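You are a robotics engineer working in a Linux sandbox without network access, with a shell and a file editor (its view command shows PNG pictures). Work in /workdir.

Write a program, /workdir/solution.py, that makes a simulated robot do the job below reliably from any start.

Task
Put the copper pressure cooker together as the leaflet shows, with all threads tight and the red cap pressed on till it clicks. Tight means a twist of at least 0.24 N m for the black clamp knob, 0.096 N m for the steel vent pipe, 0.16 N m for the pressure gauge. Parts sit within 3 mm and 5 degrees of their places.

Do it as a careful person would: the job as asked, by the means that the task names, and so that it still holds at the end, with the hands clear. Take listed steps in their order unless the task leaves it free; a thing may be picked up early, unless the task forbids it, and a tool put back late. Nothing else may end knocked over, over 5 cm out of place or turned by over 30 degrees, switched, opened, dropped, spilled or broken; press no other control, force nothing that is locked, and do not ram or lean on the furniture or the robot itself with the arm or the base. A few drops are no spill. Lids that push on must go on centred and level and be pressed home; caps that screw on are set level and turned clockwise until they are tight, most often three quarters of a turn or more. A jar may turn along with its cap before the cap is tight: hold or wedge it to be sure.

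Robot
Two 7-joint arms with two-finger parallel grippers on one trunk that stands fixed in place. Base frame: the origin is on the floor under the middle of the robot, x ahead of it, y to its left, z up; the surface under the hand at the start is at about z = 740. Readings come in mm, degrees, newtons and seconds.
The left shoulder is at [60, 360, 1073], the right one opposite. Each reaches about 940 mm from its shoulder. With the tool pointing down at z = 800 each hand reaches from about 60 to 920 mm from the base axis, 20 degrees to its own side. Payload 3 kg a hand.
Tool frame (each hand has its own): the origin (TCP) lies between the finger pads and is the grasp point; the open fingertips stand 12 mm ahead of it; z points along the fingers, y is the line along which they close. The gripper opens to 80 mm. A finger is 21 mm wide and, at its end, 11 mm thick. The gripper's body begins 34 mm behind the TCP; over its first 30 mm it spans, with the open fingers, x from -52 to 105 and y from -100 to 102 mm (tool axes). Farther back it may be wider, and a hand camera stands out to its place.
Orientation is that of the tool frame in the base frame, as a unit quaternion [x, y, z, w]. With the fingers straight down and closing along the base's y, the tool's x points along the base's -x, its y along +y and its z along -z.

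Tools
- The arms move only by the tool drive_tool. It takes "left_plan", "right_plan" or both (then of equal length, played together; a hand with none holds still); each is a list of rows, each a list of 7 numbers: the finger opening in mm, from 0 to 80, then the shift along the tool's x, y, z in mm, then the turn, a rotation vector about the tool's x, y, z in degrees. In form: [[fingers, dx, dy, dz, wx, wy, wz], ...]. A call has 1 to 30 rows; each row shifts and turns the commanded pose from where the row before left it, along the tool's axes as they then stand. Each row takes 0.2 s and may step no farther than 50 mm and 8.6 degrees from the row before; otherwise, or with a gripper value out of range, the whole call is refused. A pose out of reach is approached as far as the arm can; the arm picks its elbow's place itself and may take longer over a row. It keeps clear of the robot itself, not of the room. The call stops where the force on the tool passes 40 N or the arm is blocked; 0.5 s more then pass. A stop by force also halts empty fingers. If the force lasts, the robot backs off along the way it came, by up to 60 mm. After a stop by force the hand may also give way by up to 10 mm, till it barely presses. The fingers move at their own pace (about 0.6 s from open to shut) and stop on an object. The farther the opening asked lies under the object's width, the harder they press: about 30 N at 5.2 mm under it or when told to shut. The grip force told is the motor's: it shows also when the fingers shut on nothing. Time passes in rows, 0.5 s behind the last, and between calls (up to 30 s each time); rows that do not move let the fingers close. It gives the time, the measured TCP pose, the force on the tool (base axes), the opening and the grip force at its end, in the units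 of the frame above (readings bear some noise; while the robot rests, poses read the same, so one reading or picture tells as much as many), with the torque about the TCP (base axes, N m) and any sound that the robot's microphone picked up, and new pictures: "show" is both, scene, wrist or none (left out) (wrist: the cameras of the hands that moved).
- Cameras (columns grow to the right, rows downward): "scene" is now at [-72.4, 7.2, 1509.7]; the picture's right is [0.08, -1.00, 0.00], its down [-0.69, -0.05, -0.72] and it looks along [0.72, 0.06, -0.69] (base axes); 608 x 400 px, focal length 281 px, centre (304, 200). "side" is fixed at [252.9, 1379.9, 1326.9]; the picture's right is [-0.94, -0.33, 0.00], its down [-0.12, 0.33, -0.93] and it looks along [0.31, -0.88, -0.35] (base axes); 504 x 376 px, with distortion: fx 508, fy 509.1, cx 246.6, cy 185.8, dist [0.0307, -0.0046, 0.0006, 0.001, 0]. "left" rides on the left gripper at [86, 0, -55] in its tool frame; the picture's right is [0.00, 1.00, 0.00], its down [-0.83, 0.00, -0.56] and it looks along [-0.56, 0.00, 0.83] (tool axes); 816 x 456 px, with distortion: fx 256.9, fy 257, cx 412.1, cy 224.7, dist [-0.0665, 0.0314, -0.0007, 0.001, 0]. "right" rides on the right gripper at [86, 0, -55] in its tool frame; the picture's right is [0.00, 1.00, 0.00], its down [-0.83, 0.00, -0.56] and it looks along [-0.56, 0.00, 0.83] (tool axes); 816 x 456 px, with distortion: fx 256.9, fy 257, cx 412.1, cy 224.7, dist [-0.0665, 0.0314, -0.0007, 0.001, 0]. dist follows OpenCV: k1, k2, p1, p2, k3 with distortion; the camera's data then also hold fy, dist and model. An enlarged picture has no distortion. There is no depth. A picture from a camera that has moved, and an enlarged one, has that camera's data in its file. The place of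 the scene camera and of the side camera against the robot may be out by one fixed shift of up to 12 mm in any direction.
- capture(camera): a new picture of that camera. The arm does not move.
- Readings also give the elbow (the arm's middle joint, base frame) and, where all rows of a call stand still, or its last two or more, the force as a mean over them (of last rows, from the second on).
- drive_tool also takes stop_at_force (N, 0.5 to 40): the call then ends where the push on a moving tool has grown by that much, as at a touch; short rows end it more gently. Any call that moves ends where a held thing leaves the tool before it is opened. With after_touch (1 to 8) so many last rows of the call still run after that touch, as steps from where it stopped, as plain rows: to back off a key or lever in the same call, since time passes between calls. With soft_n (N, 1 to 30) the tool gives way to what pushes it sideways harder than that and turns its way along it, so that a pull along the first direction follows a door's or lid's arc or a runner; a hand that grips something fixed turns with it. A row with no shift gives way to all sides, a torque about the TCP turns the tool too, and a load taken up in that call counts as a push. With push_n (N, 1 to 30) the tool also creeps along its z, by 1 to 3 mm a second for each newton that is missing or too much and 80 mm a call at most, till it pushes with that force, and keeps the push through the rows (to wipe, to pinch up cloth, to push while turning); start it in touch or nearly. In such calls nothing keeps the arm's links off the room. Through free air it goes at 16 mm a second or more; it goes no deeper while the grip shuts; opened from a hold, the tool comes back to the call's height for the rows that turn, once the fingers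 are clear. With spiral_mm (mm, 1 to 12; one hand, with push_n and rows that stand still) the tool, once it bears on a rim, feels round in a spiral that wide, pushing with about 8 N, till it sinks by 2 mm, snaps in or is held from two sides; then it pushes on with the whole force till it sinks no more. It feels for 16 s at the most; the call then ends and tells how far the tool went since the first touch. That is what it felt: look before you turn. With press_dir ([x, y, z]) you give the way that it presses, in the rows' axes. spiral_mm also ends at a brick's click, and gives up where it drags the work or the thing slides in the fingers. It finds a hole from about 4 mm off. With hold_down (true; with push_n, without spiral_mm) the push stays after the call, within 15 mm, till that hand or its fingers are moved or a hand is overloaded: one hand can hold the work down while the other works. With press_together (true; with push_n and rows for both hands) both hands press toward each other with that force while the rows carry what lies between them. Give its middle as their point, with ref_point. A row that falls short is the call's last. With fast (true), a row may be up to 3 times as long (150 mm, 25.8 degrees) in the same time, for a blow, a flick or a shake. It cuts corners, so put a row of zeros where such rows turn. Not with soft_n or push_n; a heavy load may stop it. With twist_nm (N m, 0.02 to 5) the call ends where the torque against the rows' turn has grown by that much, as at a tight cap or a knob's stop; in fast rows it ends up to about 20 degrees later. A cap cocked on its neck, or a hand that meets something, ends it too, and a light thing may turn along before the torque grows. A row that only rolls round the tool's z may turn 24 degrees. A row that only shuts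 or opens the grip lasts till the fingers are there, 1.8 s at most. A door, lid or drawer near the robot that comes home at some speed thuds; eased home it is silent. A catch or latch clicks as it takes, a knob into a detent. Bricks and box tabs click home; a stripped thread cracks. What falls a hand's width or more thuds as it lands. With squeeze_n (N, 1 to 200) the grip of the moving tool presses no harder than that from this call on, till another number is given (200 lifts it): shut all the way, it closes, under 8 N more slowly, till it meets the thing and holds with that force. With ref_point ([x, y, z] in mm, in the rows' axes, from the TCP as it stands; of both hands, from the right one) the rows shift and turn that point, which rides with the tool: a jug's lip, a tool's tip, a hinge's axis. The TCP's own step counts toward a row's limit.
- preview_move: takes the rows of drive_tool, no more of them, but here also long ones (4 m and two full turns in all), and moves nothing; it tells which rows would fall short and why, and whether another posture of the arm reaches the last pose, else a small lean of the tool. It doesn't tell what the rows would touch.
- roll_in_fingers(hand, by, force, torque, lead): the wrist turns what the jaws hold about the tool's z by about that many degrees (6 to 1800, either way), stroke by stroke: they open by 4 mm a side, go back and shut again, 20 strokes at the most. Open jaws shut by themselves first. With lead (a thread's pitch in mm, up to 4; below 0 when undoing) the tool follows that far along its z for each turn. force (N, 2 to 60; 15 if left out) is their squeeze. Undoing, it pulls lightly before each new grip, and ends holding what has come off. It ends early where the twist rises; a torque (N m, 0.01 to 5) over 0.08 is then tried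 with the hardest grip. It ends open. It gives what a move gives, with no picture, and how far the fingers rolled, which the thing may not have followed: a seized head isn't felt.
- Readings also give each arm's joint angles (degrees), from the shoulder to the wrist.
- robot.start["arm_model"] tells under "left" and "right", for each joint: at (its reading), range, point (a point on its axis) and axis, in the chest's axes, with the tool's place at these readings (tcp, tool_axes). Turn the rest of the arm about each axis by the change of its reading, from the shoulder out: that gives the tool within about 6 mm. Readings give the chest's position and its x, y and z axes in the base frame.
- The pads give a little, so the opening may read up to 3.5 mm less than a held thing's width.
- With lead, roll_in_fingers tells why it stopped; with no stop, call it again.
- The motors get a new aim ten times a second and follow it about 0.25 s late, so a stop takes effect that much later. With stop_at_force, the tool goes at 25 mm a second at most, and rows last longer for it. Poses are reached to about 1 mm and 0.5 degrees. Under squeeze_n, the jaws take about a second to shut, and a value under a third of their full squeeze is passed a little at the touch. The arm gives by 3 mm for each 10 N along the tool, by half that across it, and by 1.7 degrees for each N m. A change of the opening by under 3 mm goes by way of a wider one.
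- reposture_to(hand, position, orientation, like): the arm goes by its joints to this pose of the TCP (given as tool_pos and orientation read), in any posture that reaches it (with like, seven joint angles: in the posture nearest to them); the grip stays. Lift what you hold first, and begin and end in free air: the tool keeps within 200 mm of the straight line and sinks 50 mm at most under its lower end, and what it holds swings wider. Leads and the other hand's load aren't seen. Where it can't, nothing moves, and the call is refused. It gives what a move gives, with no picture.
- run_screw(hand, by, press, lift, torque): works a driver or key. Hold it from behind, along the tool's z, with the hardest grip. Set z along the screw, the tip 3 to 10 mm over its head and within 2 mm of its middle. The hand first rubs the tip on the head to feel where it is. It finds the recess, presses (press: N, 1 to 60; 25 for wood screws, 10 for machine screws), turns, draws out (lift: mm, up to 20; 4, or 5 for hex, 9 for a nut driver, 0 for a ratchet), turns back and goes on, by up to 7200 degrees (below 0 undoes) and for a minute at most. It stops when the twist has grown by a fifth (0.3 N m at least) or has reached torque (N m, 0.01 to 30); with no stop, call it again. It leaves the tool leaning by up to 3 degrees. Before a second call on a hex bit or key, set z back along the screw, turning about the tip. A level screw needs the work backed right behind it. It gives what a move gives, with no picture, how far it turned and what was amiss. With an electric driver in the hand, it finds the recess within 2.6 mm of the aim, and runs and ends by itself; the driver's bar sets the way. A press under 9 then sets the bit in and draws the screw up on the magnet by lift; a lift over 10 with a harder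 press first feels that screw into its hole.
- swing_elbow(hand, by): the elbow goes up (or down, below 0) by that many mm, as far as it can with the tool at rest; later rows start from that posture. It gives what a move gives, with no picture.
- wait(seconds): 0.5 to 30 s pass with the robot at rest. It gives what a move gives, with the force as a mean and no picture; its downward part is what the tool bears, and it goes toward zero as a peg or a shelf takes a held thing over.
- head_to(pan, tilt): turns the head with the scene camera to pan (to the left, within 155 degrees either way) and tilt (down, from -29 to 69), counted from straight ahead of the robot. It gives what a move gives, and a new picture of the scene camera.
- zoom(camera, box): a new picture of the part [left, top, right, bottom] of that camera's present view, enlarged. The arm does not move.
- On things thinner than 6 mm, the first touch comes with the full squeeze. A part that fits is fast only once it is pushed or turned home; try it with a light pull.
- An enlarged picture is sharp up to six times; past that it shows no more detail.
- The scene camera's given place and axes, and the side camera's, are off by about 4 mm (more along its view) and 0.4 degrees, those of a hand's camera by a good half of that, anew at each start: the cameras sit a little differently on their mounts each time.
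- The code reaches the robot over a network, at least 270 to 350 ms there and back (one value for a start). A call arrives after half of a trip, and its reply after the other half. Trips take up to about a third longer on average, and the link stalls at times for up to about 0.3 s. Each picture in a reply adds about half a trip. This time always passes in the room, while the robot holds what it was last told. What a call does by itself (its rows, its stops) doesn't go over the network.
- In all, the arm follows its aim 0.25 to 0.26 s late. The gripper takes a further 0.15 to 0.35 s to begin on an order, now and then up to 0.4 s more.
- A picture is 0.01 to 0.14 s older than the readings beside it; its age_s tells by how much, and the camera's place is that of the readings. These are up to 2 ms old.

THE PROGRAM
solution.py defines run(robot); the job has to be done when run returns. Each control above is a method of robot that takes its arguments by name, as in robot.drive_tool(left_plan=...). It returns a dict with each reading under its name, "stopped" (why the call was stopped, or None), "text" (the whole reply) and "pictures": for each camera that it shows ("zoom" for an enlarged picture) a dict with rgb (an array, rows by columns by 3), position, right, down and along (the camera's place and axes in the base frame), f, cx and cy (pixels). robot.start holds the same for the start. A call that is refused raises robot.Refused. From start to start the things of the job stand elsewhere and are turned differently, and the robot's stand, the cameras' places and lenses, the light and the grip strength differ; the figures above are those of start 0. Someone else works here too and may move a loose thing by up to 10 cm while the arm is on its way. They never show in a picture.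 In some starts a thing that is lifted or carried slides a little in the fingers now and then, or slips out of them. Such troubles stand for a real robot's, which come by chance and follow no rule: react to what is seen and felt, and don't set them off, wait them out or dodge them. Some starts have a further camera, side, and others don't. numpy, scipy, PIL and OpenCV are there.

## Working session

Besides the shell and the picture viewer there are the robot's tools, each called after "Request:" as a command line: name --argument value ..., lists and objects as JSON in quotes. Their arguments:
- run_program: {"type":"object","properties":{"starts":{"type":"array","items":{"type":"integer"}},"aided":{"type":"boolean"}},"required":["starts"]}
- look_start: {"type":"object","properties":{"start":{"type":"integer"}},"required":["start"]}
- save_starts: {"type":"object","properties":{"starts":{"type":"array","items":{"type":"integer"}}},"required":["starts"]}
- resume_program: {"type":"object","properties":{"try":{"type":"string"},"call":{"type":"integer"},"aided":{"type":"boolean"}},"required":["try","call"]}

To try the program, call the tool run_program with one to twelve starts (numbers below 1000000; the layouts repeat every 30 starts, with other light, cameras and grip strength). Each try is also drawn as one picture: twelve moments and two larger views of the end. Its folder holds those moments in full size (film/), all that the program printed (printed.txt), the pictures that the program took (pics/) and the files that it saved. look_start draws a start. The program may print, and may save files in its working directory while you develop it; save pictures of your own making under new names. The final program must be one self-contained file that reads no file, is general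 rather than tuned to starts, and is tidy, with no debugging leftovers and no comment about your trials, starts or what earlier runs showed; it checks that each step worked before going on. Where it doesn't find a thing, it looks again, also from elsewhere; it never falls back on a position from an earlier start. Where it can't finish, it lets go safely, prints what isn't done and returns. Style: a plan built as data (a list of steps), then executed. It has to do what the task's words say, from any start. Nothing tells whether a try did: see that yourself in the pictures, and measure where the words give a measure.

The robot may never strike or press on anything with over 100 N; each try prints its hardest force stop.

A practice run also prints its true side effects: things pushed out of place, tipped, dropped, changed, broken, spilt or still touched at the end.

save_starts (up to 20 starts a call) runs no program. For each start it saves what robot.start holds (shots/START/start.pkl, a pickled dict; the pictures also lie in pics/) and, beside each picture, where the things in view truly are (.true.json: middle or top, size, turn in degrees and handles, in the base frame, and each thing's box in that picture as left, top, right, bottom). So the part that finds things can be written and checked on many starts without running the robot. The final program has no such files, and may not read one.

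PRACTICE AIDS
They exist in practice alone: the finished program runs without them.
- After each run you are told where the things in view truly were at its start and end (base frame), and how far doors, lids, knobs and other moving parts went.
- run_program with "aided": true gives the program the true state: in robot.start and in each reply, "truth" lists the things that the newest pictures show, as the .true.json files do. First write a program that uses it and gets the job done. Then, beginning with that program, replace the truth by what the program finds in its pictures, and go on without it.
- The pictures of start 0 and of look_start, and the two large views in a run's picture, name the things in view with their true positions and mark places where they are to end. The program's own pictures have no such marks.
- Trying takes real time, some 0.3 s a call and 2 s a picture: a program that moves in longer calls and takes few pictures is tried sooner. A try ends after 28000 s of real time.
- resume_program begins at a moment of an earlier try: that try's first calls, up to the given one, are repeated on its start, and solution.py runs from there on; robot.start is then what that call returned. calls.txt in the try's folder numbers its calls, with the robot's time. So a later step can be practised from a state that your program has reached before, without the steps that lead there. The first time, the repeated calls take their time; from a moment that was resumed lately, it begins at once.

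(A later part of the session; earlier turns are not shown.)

```bash
cd /workdir && for r in 018 019 020 021 022; do echo "== $r"; cat runs/${r}_*/printed.txt | cut -c1-190 | grep -v -E "^(start keys|left mount|right mount)" | head -48; done
```

```text
== 018
vent pipe option 0.4773844572367853 left [-0.   0.  14.7] tilt [  0. 180.] yaw 180.0 (np.int64(3), np.int64(2), np.float64(0.0))
  fit vent pipe high [596.78 198.1  747.87] tilt [-0.04 -0.03] yaw -61.0 0.7
  fit vent pipe low [596.72 198.2  748.17] tilt [0.04 0.01] yaw -61.0 0.73
t=856.6 down: left p=[607.9 198.9 789.5] lag=[0. 0. 0.] F=[ 0.2 -0.5  1. ] T=[0.01 0.05 0.  ] w=28.7 gf=0.0 q=[  8.  30.   7. 126. -15.  17. -31.] extra=['stops so far: 2, the hardest at 55 
t=858.5 shut: left p=[608.1 198.8 793.1] lag=[0. 0. 0.] F=[-1.1 -0.4  0.8] T=[-0.04  0.03  0.07] w=0.0 gf=23.5 q=[  7.  30.   8. 125. -14.  20. -33.] extra=['stops so far: 7, the hardest at 
t=862.0 lifted: left p=[607.3 199.  822.8] lag=[-0.38  0.07 -0.16] F=[ 0.2 -0.6 -0.6] T=[0.02 0.01 0.02] w=0.0 gf=22.8 q=[  6.  26.  10. 126. -13.  23. -34.] extra=['stops so far: 7, the har
  held vent pipe  change [0.15 0.41 0.02] [-0.52 -0.15  0.02] 0.13 w 0.0
  held vent pipe over change [-0.07  0.23 -0.05] [-0.06  0.33  0.03] 0.07 w 0.0
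   lid [746.61 142.94 833.8 ] tilt [-0.02 -0.03] yaw -88.1 0.7277966141700745
  hover [1.28 0.57 4.04]
  touch [  0.94   1.05 -25.99] [-0.7  0.4  0.2] ['stops so far: 7, the hardest at 55 N']
pot [746, 143, 800] y-88 t0 z[740, 860] | pipe [596, 198, 764] y-106 t0 z[748, 780]
  push5 [  0.86   1.02 -31.64] [-2.9  0.2  4.7] ['stops so far: 7, the hardest at 55 N'] pot [746, 143, 800] y-88 t0 z[740, 860] | pipe [596, 198, 764] y-106 t0 z[748, 780]
  t=892.5 turned 216 tot 216 rel [  0.92  29.97 -35.23] F [0.6 0.3 0.7] T 0.03 0.0 23.3 pot [746, 143, 800] y-88 t0 z[740, 860] | pipe [596, 198, 764] y-106 t0 z[748, 780] ['stops so far: 7,
  t=903.8 turned 216 tot 432 rel [  0.86  29.17 -34.18] F [-0.6 -0.5  0.2] T -0.01 0.1 0.0 pot [760, 137, 800] y-94 t0 z[740, 860] | pipe [596, 198, 764] y-106 t0 z[748, 780] ['stops so far:
Traceback (most recent call last):
  File "solution.py", line 1164, in run
    run_down(cell,a,3600,w,rel,lead,N)
    ~~~~~~~~^^^^^^^^^^^^^^^^^^^^^^^^^^
  File "solution.py", line 1135, in run_down
    a.opening=SHUT; r=a.follow(P+[P[-1]],twist_nm=twist,squeeze_n=squeeze)
                      ~~~~~~~~^^^^^^^^^^^^^^^^^^^^^^^^^^^^^^^^^^^^^^^^^^^^
  File "solution.py", line 604, in follow
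    reply = self.link.call("drive_tool", **{f"{self.name}_plan": rows}, **options)
  File "solution.py", line 544, in call
    raise Trouble(f"{control} was refused: {refusal}") from None
<run_path>.Trouble: drive_tool was refused: row 1 steps farther than a row can; nothing moved
== 019
pot [744, 143, 800] y-88 t0 z[740, 860]
same touch at [600.2 196.8 806.3] z 809.0 f tool [  2.09  -0.76 -10.51] line pt [-40.86  77.25 -13.72] at z=-45 [-34.64  74.98 -45.  ] world [679.76 203.76 855.98] pot [745, 146, 800] y-84 t
[599.3 197.7 808.2]
== 020
pot [744, 143, 800] y-88 t0 z[740, 860] | knob [739, 253, 855] y-117 t0 z[845, 864] | knob [749, 33, 854] y77 t0 z[845, 864]
60 60 no reach
(60, -60) 45 touch [ 60.43 -59.17 -46.49] f [-1.6   0.3  -3.52] pt [ 45.92 -66.22 -45.  ] pot [744, 143, 800] y-88 t0 z[740, 860]
(-50, 60) -140 touch [-50.87  60.37 -42.74] f [ 0.74 -0.86 -4.52] pt [-34.9   48.35 -45.  ] pot [744, 143, 800] y-88 t0 z[740, 860]
(-50, -60) -40 touch [-49.48 -60.55 -33.35] f [ 2.33 -2.81 -5.7 ] pt [-32.95 -65.67 -45.  ] pot [744, 143, 800] y-88 t0 z[740, 860]
48 95 no reach
(-45, 95) -155 touch [-45.55  92.13 -33.2 ] f [-0.41  1.83 -4.99] pt [-28.75  93.28 -45.  ] pot [744, 143, 800] y-88 t0 z[740, 860]
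(-45, -95) -25 touch [-45.66 -95.34 -33.  ] f [ 0.62 -1.97 -4.69] pt [-18.03 -94.45 -45.  ] pot [744, 143, 800] y-88 t0 z[740, 860]
90 45 no reach
(60, 0) 90 touch [ 61.82  -1.21 -59.49] f [ 1.13  0.98 -4.1 ] pt [ 84.19  -2.01 -45.  ] pot [744, 143, 800] y-88 t0 z[740, 860]
(-62, 0) -90 touch [-62.35   0.52 -44.35] f [-0.11 -3.77 -5.92] pt [-49.13 -10.41 -45.  ] pot [744, 143, 800] y-88 t0 z[740, 860]
(0, 118) -180 touch [ -0.2  116.43 -33.43] f [ 1.  -1.3 -0.9] pt [-20.99  44.38 -45.  ] pot [744, 143, 800] y-88 t0 z[740, 860]
(0, -118) 0 touch [   0.82 -117.8   -47.3 ] f [ 0.2   1.36 -4.01] pt [  -0.6  -113.54  -45.  ] pot [744, 143, 800] y-88 t0 z[740, 860]
(-75, 0) -90 free [-75.1   -0.31 -72.41] pot [744, 142, 800] y-87 t0 z[740, 860]
(128, 0) 90 free [128.2   -0.5  -71.64] pot [744, 142, 800] y-87 t0 z[740, 860]
== 021
vent pipe option 0.5523844572367848 left [-0.   0.  14.7] tilt [  0. 180.] yaw 180.0 (np.int64(4), np.int64(2), np.float64(0.0))
  fit vent pipe high [596.7  198.15 747.89] tilt [-0.02  0.04] yaw -46.0 0.7
  fit vent pipe low [596.66 198.26 748.19] tilt [-0.03  0.02] yaw -46.0 0.71
t=851.0 down: left p=[596.7 197.9 762.5] lag=[ 0.09 -0.41 -0.53] F=[ 0.6  0.5 -0.2] T=[-0.01  0.01  0.  ] w=28.9 gf=0.0 q=[  8.  34.   8. 122. -10.  24. -22.] extra=[]
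t=853.0 shut: left p=[596.6 197.9 762.4] lag=[-0.01 -0.28 -0.42] F=[-0.5  0.5  0. ] T=[-0.02 -0.01  0.  ] w=18.3 gf=30.5 q=[  8.  34.   8. 123. -10.  24. -22.] extra=[]
t=856.6 lifted: left p=[596.7 198.7 792. ] lag=[ 0.04  0.23 -0.39] F=[-0.1  0.2  0.3] T=[ 0.   -0.01  0.04] w=18.3 gf=30.5 q=[  7.  30.   9. 124.  -9.  27. -23.] extra=[]
  held vent pipe  change [-0.8  -0.3   0.07] [-0.   -0.71  0.  ] 0.8 w 18.3
  held vent pipe over change [-0.33  0.01  0.18] [-0.03 -0.27  0.  ] 0.83 w 18.3
   lid [744.5  142.99 833.88] tilt [ 0.09 -0.  ] yaw -87.6 0.7353381514549255
  hover [0.59 0.37 5.  ]
  touch [ 0.59  0.97 -4.4 ] [ 1.3 -3.3 -0.2] ["stopped in row 11 (left hand): the force on the tool changed by as much as was asked; the commanded pose now lies on the row's line, as far alo
pot [744, 143, 800] y-88 t0 z[740, 860] | pipe [712, 185, 873] y-16 t0 z[857, 889]
  push5 [ 0.63  0.96 -4.4 ] [-1.8 -2.6  3.6] [] pot [744, 143, 800] y-88 t0 z[740, 860] | pipe [712, 185, 873] y-16 t0 z[857, 889]
  t=882.3 turned 216 tot 216 rel [-0.94 -0.08 -5.2 ] F [-5.7 -2.5  4.3] T -0.02 18.1 10.5 pot [744, 143, 800] y-88 t0 z[740, 860] | pipe [712, 185, 873] y128 t0 z[857, 889] []
Traceback (most recent call last):
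  File "solution.py", line 1165, in run
    run_down(cell,a,3600,w,rel,lead,N)
    ~~~~~~~~^^^^^^^^^^^^^^^^^^^^^^^^^^
  File "solution.py", line 1136, in run_down
    a.opening=SHUT; r=a.follow(P+[P[-1]],twist_nm=twist,squeeze_n=squeeze)
                      ~~~~~~~~^^^^^^^^^^^^^^^^^^^^^^^^^^^^^^^^^^^^^^^^^^^^
  File "solution.py", line 604, in follow
    reply = self.link.call("drive_tool", **{f"{self.name}_plan": rows}, **options)
  File "solution.py", line 544, in call
    raise Trouble(f"{control} was refused: {refusal}") from None
<run_path>.Trouble: drive_tool was refused: row 1 steps farther than a row can; nothing moved
== 022
vent pipe option 0.5523844572367848 left [-0.   0.  14.7] tilt [  0. 180.] yaw 180.0 (np.int64(4), np.int64(2), np.float64(0.0))
  fit vent pipe high [596.74 198.19 747.93] tilt [-0.04  0.03] yaw -46.0 0.69
  fit vent pipe low [596.73 198.27 748.1 ] tilt [-0.01  0.01] yaw -46.0 0.73
t=852.1 down: left p=[596.5 198.6 762.4] lag=[-0.32 -0.26 -0.16] F=[-0.5 -0.2  0. ] T=[0.01 0.03 0.02] w=28.9 gf=0.0 q=[  8.  34.   8. 123. -10.  24. -22.] extra=[]
t=854.2 shut: left p=[596.5 198.6 762.3] lag=[-0.22 -0.17 -0.17] F=[ 0.   0.4 -0.1] T=[0.01 0.02 0.  ] w=18.0 gf=29.8 q=[  8.  34.   8. 123. -10.  24. -22.] extra=[]
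t=857.7 lifted: left p=[596.8 198.8 792.7] lag=[0.04 0.01 0.08] F=[ 0.4 -0.6  0. ] T=[-0.04  0.03 -0.06] w=18.0 gf=29.6 q=[  7.  30.   9. 124.  -9.  27. -23.] extra=[]
  held vent pipe  change [-0.59  0.08  0.14] [-0.02 -0.67  0.  ] 0.8 w 18.0
  held vent pipe over change [-0.35  0.03  0.2 ] [-0.07 -0.28  0.  ] 0.85 w 18.0
   lid [744.63 142.79 833.95] tilt [ 0.09 -0.05] yaw -87.6 0.7317405939102173
  hover [-0.36 -0.2   4.37]
  touch [-0.36 -0.1  -4.83] [0.6 0.  0. ] ["stopped in row 11 (left hand): the force on the tool changed by as much as was asked; the commanded pose now lies on the row's line, as far along 
pot [744, 143, 800] y-87 t0 z[740, 860] | pipe [712, 184, 873] y-15 t0 z[857, 889]
  push5 [-0.32 -0.11 -4.83] [-1.9  0.3  2.9] [] pot [744, 143, 800] y-87 t0 z[740, 860] | pipe [712, 184, 873] y-15 t0 z[857, 889]
  t=879.4 turned 216 tot 216 rel [-1.15 -0.75 -5.43] F [-0.8  3.5  3.1] T -0.01 17.9 9.8 pot [744, 143, 800] y-87 t0 z[740, 860] | pipe [712, 184, 873] y128 t0 z[857, 889] []
  t=890.2 turned 216 tot 432 rel [-2.54 -2.2  -7.44] F [ 0.7 -2.5 -0.3] T -0.03 19.0 8.0 pot [743, 142, 800] y-87 t0 z[740, 860] | pipe [711, 183, 872] y-90 t0 z[856, 888] []
  t=900.8 turned 216 tot 649 rel [-3.4  -1.45 -6.53] F [-3.4 -0.8 -0.7] T 0.0 19.4 8.3 pot [744, 143, 800] y-87 t0 z[740, 860] | pipe [711, 184, 872] y54 t0 z[855, 888] []
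  t=911.4 turned 216 tot 865 rel [-3.47 -1.41 -6.83] F [-4.2  4.2  0.7] T 0.01 18.3 4.4 pot [744, 143, 800] y-87 t0 z[740, 860] | pipe [711, 184, 871] y-143 t0 z[855, 887] []
  t=922.4 turned 216 tot 1081 rel [-3.01 -1.81 -6.74] F [-0.4  2.2  2.6] T -0.03 19.1 8.5 pot [744, 142, 800] y-86 t0 z[740, 860] | pipe [711, 184, 870] y1 t0 z[854, 886] []
  t=931.0 turned 2 tot 1083 rel [-0.53 -1.31 -7.23] F [0.6 0.9 0.2] T 0.09 19.3 7.8 pot [745, 142, 800] y-87 t0 z[740, 860] | pipe [712, 184, 870] y0 t0 z[854, 886] ['stopped in row 3 (left 
  tw 0.06 turned 0.3 stop True T0 0.03 T1 -0.02 later -0.01 F [ 0.1 -0.1 -0.3] w 19.1 gf 30.1 pot [744, 143, 800] y-87 t0 z[740, 860] | pipe [712, 184, 870] y0 t0 z[854, 886] []
  tw 0.1 turned 0.5 stop True T0 0.0 T1 -0.02 later -0.03 F [ 0.6  0.4 -0.3] w 18.8 gf 30.1 pot [744, 143, 800] y-87 t0 z[740, 860] | pipe [711, 184, 870] y0 t0 z[854, 886] []
  tw 0.13 turned 2.4 stop True T0 -0.01 T1 0.02 later 0.03 F [ 1.3 -0.3 -0.8] w 18.5 gf 30.6 pot [744, 143, 800] y-87 t0 z[740, 860] | pipe [712, 184, 870] y-3 t0 z[854, 886] []
  tw 0.16 turned 4.7 stop True T0 -0.02 T1 -0.12 later -0.05 F [-0.6  0.6 -0.1] w 18.5 gf 30.1 pot [744, 143, 800] y-87 t0 z[740, 860] | pipe [711, 184, 870] y-8 t0 z[854, 886] []
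  squeeze 10 T [0.05, 0.07, 0.04] later 0.06 F [-2.  -1.1  0.2] w 19.5 gf 9.6 pot [744, 143, 800] y-87 t0 z[740, 860] | pipe [711, 184, 870] y-8 t0 z[854, 886] []
  squeeze 20 T [0.15, 0.14, 0.09] later 0.06 F [ 3.5  1.2 -0.8] w 18.8 gf 19.5 pot [744, 143, 800] y-87 t0 z[740, 860] | pipe [711, 184, 870] y-8 t0 z[854, 886] []
  squeeze 200 T [0.14, 0.29, 0.27] later 0.20 F [ 0.7 -0.6  0.4] w 18.6 gf 29.9 pot [744, 143, 800] y-87 t0 z[740, 860] | pipe [712, 184, 870] y-14 t0 z[854, 886] []
cap option 0.49629556183549656 left [-0.   0.  15.2] tilt [  0. 180.] yaw 180.0 (np.int64(17), np.int64(1), np.float64(0.0))
  fit cap high [576.06 254.84 748.07] tilt [-0.35  0.01] yaw -90.0 0.91
  fit cap low [576.01 254.75 747.86] tilt [-0.58  0.05] yaw -90.0 0.87
t=1058.2 down: left p=[575.8 254.5 762.9] lag=[ 0.07 -0.2   0.01] F=[-1.1  0.   0.2] T=[-0.02  0.   -0.01] w=29.9 gf=0.2 q=[  0.  31.   9. 130. -12.  20. -70.] extra=[]
t=1060.3 shut: left p=[576. 255. 763.] lag=[0.18 0.2  0.08] F=[-0.2  0.  -0.3] T=[0.03 0.02 0.  ] w=19.3 gf=29.7 q=[ -0.  31.  10. 130. -12.  20. -70.] extra=[]
t=1063.8 lifted: left p=[575.4 255.5 793.6] lag=[-0.19  0.29  0.28] F=[-0.6  0.3 -0.8] T=[-0.01  0.03  0.06] w=19.3 gf=29.6 q=[ -2.  26.  12. 131. -11.  23. -71.] extra=[]
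  held cap  change [ 0.64  0.12 -0.67] [-1.08  1.29  0.01] 0.92 w 19.3
  held cap over change [ 0.15 -0.07 -0.22] [ 0.48 -0.48 -0.  ] 0.82 w 19.3
   lid [744.8  142.66 833.81] tilt [0.09 0.06] yaw -86.5 0.6450374722480774
  hover [ 0.38 -0.15  3.68]
  touch [ 0.28 -0.95 -0.52] [-1.1  0.3  0.1] ["stopped in row 7 (left hand): the force on the tool changed by as much as was asked; the commanded pose now lies on the row's line, as far alon
pot [744, 143, 800] y-87 t0 z[740, 860] | cap [718, 97, 868] y155 t1 z[860, 876]
  push5 [ 0.66 -0.76 -0.92] [-4.3  2.1  4.6] [] pot [744, 143, 800] y-87 t0 z[740, 860] | cap [718, 97, 868] y155 t1 z[859, 876]
  push 10 [ 0.88 -1.05 -5.52] [-7.3  2.6  9.2] [] pot [745, 142, 800] y-86 t0 z[740, 860] | cap [718, 97, 863] y155 t1 z[855, 871]
  push 15 [ 0.82 -1.36 -6.42] [-9.1  2.6 15.5] ['heard: snap'] pot [745, 142, 800] y-86 t0 z[740, 860] | cap [718, 97, 862] y155 t0 z[854, 870]
  push 20 [ 1.26 -1.68 -6.53] [-9.7  4.9 21.2] [] pot [745, 142, 800] y-86 t0 z[740, 860] | cap [719, 96, 862] y156 t0 z[854, 870]
  push 25 [ 1.66 -1.68 -8.23] [-12.5   4.4  24.1] [] pot [745, 142, 800] y-86 t0 z[740, 860] | cap [719, 96, 862] y156 t0 z[854, 870]
  push 30 [ 1.86 -1.68 -9.33] [-13.6   5.8  30. ] [] pot [745, 142, 800] y-86 t0 z[740, 860] | cap [719, 96, 862] y157 t0 z[854, 870]
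  pull [ 2.69 -1.79 -8.23] [-4.1  2.   5.3] ['heard: pop', "stopped in row 2 (left hand): the force on the tool changed by as much as was asked; the commanded pose now lies on the row's line
gauge option 0.16124207529692086 left [-0.   0.  43.2] tilt [  0. 180.] yaw 180.0 (np.int64(23), np.int64(2), np.float64(0.0))
  fit gauge high [593.1   20.82 747.98] tilt [0.15 0.01] yaw -105.0 0.72
  fit gauge low [593.16  20.89 748.45] tilt [0.19 0.01] yaw -105.0 0.79
```

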